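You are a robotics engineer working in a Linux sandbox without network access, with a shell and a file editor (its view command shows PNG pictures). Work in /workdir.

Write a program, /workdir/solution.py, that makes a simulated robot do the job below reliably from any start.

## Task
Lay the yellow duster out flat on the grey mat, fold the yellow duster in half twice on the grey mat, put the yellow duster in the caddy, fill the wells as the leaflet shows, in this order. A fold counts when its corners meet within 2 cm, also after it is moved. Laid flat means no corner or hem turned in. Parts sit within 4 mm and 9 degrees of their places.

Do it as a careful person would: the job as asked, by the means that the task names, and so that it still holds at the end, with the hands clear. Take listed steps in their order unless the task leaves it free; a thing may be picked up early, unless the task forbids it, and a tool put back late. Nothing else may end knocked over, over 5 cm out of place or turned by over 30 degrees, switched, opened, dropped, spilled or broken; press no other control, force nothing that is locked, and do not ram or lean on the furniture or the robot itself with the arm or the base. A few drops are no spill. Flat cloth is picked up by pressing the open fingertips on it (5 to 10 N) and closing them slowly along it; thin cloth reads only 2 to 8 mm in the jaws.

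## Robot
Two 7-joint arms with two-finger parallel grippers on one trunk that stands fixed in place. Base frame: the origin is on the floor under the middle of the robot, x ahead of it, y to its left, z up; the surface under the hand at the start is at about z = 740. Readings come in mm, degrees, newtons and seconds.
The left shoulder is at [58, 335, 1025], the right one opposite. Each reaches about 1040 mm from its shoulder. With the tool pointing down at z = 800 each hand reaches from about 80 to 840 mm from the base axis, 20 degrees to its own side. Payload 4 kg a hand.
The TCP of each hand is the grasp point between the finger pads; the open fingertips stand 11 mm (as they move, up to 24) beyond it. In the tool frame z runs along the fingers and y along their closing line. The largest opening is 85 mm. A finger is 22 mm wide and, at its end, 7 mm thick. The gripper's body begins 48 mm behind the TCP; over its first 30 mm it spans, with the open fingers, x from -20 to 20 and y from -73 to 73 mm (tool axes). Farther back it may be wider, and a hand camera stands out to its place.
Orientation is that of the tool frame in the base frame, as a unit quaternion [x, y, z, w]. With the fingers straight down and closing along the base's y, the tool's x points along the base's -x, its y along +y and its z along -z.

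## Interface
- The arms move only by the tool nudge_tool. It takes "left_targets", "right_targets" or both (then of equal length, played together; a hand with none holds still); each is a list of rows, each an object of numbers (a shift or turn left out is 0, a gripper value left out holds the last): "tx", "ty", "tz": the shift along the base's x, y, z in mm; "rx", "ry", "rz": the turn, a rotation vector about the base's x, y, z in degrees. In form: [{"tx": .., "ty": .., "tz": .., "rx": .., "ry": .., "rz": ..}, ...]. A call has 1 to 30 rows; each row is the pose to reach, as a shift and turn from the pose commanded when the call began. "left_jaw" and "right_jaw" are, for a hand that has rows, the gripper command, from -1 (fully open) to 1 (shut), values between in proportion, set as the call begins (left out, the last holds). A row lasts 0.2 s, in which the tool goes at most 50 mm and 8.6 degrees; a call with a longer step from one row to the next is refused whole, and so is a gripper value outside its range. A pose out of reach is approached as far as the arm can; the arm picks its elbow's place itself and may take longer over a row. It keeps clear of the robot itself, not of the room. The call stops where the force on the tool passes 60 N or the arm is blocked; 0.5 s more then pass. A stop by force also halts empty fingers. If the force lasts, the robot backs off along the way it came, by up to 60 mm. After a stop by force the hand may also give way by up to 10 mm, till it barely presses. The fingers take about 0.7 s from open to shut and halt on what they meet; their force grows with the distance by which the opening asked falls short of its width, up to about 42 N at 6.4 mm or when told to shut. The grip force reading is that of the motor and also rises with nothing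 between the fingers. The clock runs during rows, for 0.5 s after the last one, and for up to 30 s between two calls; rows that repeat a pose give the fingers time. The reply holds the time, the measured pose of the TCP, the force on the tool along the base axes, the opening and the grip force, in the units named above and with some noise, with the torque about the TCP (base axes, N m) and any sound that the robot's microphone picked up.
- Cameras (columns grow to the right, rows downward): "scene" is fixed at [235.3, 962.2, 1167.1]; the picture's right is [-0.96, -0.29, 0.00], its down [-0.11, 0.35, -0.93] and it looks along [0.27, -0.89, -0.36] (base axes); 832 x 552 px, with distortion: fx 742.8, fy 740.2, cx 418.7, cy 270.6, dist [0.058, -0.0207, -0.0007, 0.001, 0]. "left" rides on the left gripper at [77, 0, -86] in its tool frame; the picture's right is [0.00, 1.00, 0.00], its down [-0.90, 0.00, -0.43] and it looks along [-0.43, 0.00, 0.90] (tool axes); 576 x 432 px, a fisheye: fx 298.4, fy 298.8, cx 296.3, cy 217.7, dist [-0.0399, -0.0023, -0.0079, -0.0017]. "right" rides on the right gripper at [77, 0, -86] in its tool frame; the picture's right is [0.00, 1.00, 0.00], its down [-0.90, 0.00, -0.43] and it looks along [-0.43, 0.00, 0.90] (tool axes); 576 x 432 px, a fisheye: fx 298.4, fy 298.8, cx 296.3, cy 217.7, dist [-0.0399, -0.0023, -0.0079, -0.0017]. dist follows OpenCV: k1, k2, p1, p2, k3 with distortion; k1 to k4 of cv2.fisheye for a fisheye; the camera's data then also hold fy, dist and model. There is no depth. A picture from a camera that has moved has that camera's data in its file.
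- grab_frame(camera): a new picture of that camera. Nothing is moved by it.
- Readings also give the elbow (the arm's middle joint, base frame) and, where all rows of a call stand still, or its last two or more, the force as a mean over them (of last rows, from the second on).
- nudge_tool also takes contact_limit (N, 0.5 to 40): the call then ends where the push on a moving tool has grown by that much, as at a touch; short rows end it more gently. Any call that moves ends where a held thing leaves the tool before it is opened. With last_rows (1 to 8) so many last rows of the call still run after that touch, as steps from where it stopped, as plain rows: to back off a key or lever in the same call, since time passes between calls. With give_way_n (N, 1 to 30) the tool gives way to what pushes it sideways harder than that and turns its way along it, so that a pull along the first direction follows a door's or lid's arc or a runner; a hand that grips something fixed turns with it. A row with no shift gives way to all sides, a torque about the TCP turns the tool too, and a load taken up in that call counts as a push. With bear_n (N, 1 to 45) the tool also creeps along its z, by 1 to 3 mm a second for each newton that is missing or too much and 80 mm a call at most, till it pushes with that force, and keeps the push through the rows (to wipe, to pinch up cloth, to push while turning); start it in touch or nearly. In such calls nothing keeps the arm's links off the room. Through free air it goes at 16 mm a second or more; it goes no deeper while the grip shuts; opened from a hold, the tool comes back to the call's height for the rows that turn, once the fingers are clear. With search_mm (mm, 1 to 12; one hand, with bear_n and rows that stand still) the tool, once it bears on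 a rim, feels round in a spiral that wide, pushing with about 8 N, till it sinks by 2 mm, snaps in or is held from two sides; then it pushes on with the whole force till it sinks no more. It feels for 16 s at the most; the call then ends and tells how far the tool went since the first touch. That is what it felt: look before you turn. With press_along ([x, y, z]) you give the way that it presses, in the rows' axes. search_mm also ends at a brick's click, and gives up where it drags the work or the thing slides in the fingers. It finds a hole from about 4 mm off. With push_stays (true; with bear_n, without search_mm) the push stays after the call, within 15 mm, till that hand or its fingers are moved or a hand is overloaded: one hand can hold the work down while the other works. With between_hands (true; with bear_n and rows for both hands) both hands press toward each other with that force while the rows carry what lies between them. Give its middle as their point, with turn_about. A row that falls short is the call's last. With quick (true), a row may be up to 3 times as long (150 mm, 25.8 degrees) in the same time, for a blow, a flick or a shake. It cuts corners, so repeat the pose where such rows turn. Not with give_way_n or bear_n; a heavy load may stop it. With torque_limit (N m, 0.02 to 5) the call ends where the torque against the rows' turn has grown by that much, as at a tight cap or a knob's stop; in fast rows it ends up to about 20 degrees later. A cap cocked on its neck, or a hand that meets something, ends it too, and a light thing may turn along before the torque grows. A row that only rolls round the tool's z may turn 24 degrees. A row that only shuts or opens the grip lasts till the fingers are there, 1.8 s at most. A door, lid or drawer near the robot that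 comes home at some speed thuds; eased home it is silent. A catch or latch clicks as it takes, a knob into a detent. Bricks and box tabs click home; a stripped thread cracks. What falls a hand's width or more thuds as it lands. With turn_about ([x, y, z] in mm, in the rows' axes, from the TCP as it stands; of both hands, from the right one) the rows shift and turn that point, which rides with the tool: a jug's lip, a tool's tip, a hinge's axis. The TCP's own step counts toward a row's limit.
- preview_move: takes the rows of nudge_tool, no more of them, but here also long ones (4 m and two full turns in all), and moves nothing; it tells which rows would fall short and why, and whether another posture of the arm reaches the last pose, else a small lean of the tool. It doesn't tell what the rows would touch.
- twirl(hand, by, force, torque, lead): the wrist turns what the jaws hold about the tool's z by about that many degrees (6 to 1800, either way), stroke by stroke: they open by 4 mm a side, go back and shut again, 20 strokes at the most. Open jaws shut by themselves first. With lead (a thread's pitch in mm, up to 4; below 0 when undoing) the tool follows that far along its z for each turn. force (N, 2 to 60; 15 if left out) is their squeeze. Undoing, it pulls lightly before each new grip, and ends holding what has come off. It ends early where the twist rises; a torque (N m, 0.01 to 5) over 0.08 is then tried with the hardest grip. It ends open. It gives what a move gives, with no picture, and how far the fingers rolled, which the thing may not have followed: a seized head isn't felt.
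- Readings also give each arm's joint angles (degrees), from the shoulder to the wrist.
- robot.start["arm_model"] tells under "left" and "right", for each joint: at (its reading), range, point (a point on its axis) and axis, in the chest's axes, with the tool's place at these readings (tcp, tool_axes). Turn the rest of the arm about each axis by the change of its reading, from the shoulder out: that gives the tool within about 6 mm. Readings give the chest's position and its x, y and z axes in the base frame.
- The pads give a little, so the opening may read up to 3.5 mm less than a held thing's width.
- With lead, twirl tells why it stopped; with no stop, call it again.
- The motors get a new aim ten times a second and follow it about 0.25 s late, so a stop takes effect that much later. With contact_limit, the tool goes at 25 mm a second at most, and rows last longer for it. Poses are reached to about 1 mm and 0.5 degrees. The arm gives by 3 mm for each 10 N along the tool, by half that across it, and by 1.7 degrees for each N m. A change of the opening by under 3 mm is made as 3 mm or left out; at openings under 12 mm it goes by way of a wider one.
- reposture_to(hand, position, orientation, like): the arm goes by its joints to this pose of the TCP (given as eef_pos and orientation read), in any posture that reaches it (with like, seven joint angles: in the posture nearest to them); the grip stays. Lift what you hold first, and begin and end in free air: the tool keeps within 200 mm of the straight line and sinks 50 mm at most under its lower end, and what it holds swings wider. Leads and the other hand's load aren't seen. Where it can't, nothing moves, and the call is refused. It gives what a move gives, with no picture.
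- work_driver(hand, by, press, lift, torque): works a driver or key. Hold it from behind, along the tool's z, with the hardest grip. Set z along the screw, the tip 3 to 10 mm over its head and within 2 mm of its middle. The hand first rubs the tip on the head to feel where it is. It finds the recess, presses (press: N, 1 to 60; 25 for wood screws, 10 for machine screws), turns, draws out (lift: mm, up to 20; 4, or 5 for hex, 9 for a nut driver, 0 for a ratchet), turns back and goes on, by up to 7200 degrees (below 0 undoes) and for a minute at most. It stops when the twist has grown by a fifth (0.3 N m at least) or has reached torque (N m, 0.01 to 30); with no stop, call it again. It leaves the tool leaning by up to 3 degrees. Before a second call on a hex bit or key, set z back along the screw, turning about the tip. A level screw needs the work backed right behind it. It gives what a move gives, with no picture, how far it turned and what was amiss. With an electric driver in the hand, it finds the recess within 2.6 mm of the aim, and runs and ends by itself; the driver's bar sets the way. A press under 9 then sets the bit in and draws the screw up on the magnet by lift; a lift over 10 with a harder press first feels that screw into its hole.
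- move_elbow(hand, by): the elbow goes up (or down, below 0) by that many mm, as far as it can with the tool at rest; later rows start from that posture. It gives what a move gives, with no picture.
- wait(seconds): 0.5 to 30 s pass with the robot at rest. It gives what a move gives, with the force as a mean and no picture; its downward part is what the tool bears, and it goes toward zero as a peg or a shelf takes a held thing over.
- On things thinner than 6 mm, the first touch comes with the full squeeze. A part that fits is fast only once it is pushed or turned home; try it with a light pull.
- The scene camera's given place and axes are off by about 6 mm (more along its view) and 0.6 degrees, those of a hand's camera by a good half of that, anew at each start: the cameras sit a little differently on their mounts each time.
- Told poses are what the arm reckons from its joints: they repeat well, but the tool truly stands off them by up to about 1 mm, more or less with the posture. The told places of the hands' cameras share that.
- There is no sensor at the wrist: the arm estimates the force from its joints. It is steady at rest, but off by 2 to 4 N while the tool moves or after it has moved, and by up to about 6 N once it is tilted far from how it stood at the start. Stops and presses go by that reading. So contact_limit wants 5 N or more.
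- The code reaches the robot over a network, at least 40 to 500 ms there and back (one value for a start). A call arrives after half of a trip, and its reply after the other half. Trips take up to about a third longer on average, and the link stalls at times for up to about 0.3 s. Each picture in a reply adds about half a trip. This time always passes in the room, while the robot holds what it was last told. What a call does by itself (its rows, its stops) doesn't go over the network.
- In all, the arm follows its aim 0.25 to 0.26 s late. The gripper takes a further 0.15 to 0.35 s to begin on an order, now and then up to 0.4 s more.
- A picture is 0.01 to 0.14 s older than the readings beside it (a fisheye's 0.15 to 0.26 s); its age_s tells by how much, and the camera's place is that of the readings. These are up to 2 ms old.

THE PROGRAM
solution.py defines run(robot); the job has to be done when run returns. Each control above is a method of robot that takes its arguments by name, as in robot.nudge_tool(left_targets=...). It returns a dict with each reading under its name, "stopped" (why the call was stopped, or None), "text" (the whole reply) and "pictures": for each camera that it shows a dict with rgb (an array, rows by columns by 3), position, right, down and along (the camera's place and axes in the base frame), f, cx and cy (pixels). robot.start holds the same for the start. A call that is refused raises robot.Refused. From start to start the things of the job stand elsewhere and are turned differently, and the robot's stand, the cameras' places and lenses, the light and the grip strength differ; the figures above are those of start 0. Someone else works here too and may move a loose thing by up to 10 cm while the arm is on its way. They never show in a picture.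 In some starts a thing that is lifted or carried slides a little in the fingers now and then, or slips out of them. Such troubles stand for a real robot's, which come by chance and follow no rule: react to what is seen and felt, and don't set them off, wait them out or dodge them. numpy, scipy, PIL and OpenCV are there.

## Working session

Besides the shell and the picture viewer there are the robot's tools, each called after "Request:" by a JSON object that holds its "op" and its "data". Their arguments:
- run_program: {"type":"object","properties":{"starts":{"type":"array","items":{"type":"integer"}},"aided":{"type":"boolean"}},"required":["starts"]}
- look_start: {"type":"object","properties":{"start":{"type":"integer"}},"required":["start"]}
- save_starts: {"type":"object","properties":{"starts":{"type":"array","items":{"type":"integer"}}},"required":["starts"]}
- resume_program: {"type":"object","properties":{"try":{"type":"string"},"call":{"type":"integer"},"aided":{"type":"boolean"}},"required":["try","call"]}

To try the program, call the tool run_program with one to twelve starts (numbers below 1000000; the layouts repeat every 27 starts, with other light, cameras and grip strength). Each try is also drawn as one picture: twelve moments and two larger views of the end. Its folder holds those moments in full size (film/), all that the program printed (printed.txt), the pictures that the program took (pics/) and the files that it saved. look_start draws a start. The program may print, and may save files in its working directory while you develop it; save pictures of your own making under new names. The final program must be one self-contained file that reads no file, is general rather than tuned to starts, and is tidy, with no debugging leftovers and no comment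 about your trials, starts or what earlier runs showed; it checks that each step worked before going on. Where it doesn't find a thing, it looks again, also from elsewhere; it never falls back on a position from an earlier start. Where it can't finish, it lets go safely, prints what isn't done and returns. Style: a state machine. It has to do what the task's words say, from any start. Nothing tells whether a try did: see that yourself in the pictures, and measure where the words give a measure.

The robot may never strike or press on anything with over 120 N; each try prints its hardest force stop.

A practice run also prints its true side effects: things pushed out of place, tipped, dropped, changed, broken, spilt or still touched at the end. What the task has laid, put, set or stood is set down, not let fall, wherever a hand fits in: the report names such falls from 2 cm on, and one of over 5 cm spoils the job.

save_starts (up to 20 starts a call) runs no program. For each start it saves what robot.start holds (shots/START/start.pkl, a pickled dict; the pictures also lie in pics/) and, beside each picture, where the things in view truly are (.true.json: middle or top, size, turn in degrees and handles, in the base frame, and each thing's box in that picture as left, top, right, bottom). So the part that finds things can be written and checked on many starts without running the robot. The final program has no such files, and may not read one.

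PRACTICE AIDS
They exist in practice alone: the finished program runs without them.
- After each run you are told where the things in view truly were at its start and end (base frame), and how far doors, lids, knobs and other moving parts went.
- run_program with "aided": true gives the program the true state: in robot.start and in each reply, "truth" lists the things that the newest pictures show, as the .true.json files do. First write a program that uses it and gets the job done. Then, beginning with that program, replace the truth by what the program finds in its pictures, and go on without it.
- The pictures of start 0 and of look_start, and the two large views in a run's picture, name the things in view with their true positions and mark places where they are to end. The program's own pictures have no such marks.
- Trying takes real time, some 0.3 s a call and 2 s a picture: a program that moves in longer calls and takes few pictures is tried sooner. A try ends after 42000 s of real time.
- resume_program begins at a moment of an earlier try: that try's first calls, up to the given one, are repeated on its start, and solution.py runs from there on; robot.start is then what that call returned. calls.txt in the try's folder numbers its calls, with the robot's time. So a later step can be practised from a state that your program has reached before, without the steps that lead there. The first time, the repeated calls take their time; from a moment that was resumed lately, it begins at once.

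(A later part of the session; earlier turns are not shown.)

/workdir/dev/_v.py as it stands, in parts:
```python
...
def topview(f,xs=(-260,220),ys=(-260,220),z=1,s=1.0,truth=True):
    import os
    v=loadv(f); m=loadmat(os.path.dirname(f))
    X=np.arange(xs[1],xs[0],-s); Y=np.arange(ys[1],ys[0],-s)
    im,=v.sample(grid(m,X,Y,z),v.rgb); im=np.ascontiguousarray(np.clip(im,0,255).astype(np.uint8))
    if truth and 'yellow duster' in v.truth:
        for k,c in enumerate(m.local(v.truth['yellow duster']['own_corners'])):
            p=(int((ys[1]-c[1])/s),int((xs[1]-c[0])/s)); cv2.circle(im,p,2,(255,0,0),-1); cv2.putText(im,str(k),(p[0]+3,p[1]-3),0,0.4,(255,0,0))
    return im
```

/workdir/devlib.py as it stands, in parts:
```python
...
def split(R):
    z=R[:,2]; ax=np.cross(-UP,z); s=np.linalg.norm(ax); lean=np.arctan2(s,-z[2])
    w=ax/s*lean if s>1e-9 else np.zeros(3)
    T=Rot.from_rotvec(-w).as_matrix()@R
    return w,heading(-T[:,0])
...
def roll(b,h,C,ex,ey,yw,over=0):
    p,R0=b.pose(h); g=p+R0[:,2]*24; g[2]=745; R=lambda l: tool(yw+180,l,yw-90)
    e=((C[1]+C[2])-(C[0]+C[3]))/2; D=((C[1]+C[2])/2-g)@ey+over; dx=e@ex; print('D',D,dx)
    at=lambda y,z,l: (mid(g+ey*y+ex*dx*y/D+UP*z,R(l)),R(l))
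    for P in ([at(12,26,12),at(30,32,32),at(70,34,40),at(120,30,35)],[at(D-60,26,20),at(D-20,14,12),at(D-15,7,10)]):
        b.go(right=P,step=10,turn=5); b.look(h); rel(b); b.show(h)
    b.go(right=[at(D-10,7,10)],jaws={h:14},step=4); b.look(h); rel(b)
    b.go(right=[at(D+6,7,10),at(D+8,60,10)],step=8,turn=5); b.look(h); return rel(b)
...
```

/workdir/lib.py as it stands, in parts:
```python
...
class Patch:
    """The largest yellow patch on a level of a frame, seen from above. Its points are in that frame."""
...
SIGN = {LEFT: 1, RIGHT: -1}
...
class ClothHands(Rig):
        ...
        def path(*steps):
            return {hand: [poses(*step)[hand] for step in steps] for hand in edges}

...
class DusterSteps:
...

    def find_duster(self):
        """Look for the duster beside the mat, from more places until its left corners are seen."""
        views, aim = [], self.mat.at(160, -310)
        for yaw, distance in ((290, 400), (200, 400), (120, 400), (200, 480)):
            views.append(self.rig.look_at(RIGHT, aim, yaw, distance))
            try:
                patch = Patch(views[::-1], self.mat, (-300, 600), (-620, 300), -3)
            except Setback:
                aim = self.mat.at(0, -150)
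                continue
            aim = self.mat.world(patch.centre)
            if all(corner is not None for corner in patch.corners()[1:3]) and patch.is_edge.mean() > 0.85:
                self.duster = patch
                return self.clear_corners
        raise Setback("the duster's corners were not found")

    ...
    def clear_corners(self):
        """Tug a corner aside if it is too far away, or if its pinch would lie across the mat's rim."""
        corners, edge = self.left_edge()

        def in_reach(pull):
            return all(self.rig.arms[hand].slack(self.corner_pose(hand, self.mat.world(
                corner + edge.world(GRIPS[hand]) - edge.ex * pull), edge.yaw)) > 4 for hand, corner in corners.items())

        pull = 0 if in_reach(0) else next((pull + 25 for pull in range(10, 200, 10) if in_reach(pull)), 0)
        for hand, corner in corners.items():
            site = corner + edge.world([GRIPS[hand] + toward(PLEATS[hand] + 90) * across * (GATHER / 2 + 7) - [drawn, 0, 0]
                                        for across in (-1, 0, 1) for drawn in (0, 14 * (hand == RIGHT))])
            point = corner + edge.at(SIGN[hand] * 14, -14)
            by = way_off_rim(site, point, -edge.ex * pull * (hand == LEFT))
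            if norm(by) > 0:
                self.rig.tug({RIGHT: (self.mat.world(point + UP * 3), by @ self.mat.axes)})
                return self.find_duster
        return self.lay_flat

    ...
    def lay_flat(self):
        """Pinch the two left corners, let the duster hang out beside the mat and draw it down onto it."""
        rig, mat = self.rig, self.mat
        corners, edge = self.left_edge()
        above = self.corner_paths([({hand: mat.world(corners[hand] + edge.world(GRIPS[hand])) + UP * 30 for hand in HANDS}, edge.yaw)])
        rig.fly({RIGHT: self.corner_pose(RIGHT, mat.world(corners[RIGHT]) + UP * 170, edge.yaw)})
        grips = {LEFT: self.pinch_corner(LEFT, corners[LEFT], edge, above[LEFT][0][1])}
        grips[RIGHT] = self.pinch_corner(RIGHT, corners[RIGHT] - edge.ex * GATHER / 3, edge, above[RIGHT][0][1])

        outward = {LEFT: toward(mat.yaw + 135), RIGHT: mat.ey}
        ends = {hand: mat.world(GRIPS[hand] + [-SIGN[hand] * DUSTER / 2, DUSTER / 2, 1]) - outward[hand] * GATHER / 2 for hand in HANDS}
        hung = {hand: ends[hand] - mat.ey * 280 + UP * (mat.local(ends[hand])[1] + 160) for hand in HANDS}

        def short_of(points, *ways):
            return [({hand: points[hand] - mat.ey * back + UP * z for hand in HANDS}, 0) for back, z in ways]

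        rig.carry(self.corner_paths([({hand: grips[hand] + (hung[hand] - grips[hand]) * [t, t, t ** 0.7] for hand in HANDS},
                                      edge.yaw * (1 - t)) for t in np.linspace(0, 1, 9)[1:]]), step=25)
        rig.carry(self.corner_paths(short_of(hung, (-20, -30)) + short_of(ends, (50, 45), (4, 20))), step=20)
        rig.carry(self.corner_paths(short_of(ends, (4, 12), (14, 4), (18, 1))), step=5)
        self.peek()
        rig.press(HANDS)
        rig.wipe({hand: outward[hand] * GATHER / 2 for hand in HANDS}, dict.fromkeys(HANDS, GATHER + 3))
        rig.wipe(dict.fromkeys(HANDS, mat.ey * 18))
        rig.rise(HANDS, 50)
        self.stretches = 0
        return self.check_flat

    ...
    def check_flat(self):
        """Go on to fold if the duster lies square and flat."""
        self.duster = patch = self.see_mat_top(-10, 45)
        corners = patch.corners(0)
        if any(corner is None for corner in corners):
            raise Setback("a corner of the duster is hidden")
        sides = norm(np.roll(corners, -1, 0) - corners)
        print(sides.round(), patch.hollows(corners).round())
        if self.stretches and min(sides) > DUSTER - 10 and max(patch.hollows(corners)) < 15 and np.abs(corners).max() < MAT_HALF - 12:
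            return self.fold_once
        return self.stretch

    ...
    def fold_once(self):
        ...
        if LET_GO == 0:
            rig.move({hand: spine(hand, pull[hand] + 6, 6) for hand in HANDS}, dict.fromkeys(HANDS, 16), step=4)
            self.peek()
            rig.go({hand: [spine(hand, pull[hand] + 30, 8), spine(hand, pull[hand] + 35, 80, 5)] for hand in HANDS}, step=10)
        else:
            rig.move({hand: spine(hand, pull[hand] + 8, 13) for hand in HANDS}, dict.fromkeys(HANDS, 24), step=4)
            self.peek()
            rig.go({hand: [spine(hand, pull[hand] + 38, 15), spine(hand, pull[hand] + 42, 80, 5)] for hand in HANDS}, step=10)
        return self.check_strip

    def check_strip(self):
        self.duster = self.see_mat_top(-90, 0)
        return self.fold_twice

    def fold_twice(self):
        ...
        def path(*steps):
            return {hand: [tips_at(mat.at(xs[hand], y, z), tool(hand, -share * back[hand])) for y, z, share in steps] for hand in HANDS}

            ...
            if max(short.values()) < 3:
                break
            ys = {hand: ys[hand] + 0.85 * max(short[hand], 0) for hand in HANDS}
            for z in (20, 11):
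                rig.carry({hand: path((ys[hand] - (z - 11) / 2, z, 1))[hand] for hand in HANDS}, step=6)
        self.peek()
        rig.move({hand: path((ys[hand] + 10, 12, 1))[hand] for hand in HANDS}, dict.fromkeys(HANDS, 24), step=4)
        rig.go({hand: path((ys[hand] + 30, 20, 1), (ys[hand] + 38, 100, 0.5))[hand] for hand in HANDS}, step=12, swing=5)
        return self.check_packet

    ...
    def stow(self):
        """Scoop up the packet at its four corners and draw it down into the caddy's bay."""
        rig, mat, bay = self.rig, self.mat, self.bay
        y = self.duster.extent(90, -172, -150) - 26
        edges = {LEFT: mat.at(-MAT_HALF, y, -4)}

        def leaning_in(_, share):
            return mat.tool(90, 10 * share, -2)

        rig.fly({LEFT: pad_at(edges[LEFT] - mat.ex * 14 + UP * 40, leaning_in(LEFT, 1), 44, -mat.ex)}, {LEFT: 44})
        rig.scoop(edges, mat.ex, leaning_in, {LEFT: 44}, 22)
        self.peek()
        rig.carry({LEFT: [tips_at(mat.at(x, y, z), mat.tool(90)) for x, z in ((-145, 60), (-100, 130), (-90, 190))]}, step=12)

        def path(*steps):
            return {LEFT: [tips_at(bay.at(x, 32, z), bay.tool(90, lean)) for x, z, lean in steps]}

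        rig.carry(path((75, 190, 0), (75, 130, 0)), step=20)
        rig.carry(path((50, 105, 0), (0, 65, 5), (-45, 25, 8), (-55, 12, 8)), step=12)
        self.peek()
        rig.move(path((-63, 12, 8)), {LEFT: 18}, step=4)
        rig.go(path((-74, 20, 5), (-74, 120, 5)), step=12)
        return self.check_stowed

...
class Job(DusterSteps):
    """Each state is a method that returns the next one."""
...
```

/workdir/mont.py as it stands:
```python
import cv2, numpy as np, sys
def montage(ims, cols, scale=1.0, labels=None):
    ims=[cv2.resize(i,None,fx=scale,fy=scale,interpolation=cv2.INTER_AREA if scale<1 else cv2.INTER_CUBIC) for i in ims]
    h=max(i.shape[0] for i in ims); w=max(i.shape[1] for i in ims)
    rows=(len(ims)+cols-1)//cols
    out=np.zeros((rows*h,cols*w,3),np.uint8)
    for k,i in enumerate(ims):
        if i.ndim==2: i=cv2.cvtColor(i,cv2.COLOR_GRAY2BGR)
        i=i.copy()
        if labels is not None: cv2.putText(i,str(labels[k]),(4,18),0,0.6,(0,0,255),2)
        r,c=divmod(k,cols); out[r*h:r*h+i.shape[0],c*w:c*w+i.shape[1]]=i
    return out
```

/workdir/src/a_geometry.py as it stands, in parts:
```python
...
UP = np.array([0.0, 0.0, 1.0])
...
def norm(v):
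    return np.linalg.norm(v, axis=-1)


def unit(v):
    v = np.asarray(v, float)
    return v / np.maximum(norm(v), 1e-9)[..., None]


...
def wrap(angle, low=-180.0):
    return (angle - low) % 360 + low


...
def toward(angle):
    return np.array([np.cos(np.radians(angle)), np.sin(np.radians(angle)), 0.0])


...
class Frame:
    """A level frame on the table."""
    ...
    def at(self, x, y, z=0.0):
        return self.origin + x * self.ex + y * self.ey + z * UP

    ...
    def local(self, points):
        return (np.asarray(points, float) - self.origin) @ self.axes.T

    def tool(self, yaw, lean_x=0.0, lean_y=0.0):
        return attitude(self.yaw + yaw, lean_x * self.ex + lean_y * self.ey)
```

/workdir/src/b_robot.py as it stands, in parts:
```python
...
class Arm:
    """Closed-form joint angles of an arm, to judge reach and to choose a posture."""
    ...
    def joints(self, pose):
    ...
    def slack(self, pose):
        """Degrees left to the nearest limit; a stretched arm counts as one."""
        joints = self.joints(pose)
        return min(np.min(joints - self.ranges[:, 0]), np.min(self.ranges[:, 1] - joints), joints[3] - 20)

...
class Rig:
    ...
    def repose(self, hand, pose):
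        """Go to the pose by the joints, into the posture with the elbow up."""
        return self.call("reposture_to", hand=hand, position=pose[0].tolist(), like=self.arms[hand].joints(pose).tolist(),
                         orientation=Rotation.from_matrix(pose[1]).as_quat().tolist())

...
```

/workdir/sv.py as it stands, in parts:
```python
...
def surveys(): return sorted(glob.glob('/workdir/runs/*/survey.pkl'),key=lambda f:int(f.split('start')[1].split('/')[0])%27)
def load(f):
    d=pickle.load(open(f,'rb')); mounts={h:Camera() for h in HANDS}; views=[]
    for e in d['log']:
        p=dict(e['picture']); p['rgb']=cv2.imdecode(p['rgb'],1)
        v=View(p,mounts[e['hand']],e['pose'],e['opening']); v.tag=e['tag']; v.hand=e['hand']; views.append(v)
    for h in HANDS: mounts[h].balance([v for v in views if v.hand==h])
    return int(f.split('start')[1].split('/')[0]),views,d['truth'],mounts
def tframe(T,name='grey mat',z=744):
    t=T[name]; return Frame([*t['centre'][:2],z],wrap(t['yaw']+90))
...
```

```bash
cd /workdir; cat > dev/mock.py <<'E'
"""kinematic stand-in for smoke tests"""
import copy,pickle,numpy as np,time
from scipy.spatial.transform import Rotation as Rot
time.sleep=lambda s:None
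class Mock:
    class Refused(Exception): pass
    def __init__(s,lib,n=0):
        s.start=pickle.load(open(f'/workdir/shots/{n}/start.pkl','rb')); s.r={k:copy.deepcopy(v) for k,v in s.start.items() if k!='pictures'}; s.lib=lib; s.arms={h:lib.Arm(s.start,h) for h in ('left','right')}; s.minslack=99; s.r['stopped']=None; s.n=0
    def put(s,h,p,R):
        s.r[h+'_eef_pos']=list(p); s.r[h+'_orientation']=list(Rot.from_matrix(R).as_quat()); s.r[h+'_joint angles']=list(s.arms[h].joints((p,R))); s.minslack=min(s.minslack,s.arms[h].slack((p,R)))
    def nudge_tool(s,**k):
        s.n+=1
        assert len({len(k[h+'_targets']) for h in ('left','right') if h+'_targets' in k})==1
        for h in ('left','right'):
            if h+'_targets' not in k: assert h+'_jaw' not in k; continue
            p0=np.array(s.r[h+'_eef_pos']); R0=Rot.from_quat(s.r[h+'_orientation']).as_matrix(); last=np.zeros(3); lr=Rot.identity()
            assert 1<=len(k[h+'_targets'])<=30
            for row in k[h+'_targets']:
                t=np.array([row.get(a,0) for a in ('tx','ty','tz')]); r=Rot.from_rotvec([row.get(a,0) for a in ('rx','ry','rz')],degrees=True)
                assert np.linalg.norm(t-last)<=50.01 and np.degrees((r*lr.inv()).magnitude())<=8.61,(t,last,np.degrees((r*lr.inv()).magnitude()))
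                last,lr=t,r; s.put(h,p0+t,r.as_matrix()@R0)
            s.r[h+'_wrist_force']=[0,0,k.get('bear_n',0)]
            if h+'_jaw' in k: s.r[h+'_width']=max(2.0,(1-k[h+'_jaw'])*42.5); s.r[h+'_grip_force']=30
        return dict(s.r)
    def reposture_to(s,hand,position,orientation,like=None): s.put(hand,np.array(position),Rot.from_quat(orientation).as_matrix()); return dict(s.r)
    def preview_move(s,**k): return dict(s.r)
    def grab_frame(s,camera): return {'pictures':s.start['pictures']}
E
cat > dev/_smoke.py <<'E'
import sys; sys.path.insert(0,'/workdir/dev')
from sv import *; import lib,mock
def fake(self,views,frame,xs,ys,z=1.0):
    P=np.array(SHAPE,float); o=np.concatenate([np.linspace(a,b,400) for a,b in zip(P,np.roll(P,-1,0))]); o=np.c_[o[:,:2],np.full(len(o),z)]
    self.outline=self.edge=o; self.is_edge=np.ones(len(o),bool); self.frame=frame; self.area=cv2.contourArea(np.float32(o[:,:2]))
    c,s,a=cv2.minAreaRect(np.float32(o[:,:2])); self.centre=np.array([*c,z]); self.yaw=wrap(4*a)/4; self.size=np.ptp(o@toward(self.yaw)),np.ptp(o@toward(self.yaw+90))
lib.Patch.__init__=fake
box=lambda x0,x1,y0,y1:[[x1,y0],[x1,y1],[x0,y1],[x0,y0]]
for f in surveys():
    T=pickle.load(open(f,'rb'))['truth']; s=int(f.split('start')[1].split('/')[0])%27
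    m=mock.Mock(lib,s); j=Job(m); j.mat=tframe(T); out=[]; j.bay=Frame(tframe(T,'caddy',746).at(-49,0),tframe(T,'caddy').yaw)
    for h in HANDS: j.rig.repose(h,(j.mat.at(-80, SIGN[h] * 290, 240), j.mat.tool(180 - SIGN[h] * 50)))
    C=j.mat.local(T['yellow duster']['own_corners']); e=unit(C[1]-C[2]); n=np.cross(e,UP); C[0]=C[1]+n*300; C[3]=C[2]+n*300
    for name,SHAPE in (('find_duster',C),('lay_flat',C),('check_flat',box(-148,150,-150,150)),('stretch',box(-148,150,-150,150)),('fold_once',box(-148,150,-150,150)),('check_strip',box(-186,-36,-186,114)),('fold_twice',box(-186,-36,-186,114)),('check_packet',box(-186,-36,-32,116)),('stow',box(-186,-36,-32,116)),('check_stowed',C)):
        m.minslack=99
        try: getattr(j,name)()
        except Setback as e: out.append(f'{name}!{e}')
        if m.minslack<3: out.append(f'{name}:{m.minslack:.0f}')
    if out: print(s,*out)
E
python -c "exec(open('dev/_smoke.py').read())" 2>&1 | grep -v -E "^(\[|pulls|short)" | tail -32
```

```text
0 fold_twice:-18 check_packet:-18
1 fold_twice:-18 check_packet:-18 stow:-4
2 fold_twice:-18 check_packet:-18
3 fold_twice:-18 check_packet:-18
4 lay_flat:-18 check_flat:-18 fold_twice:-18 check_packet:-18
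5 lay_flat:2 check_flat:-11 fold_twice:-18 check_packet:-18
6 fold_twice:-18 check_packet:-18
7 fold_twice:-18 check_packet:-18
8 lay_flat:-18 check_flat:-18 fold_twice:-18 check_packet:-18
9 fold_twice:-18 check_packet:-18
10 fold_twice:-18 check_packet:-18 stow:2
11 check_flat:-3 fold_twice:-18 check_packet:-18
12 fold_twice:-18 check_packet:-18
13 lay_flat:-18 check_flat:-18 fold_twice:-18 check_packet:-18
14 lay_flat:-9 check_flat:-18 fold_twice:-18 check_packet:-18
15 fold_once:-5 fold_twice:-18 check_packet:-18 stow:-1
16 check_flat:-3 fold_twice:-18 check_packet:-18
17 lay_flat:2 fold_twice:-18 check_packet:-18
18 fold_twice:-18 check_packet:-18
19 lay_flat:-8 check_flat:-18 fold_twice:-18 check_packet:-18
20 lay_flat:-18 check_flat:-18 fold_twice:-18 check_packet:-18
21 fold_twice:-18 check_packet:-18
22 fold_twice:-18 check_packet:-18
23 fold_twice:-18 check_packet:-18 stow:-6
24 fold_twice:-18 check_packet:-18
25 lay_flat:-18 check_flat:-18 fold_twice:-18 check_packet:-18
26 fold_twice:-18 check_packet:-18
```

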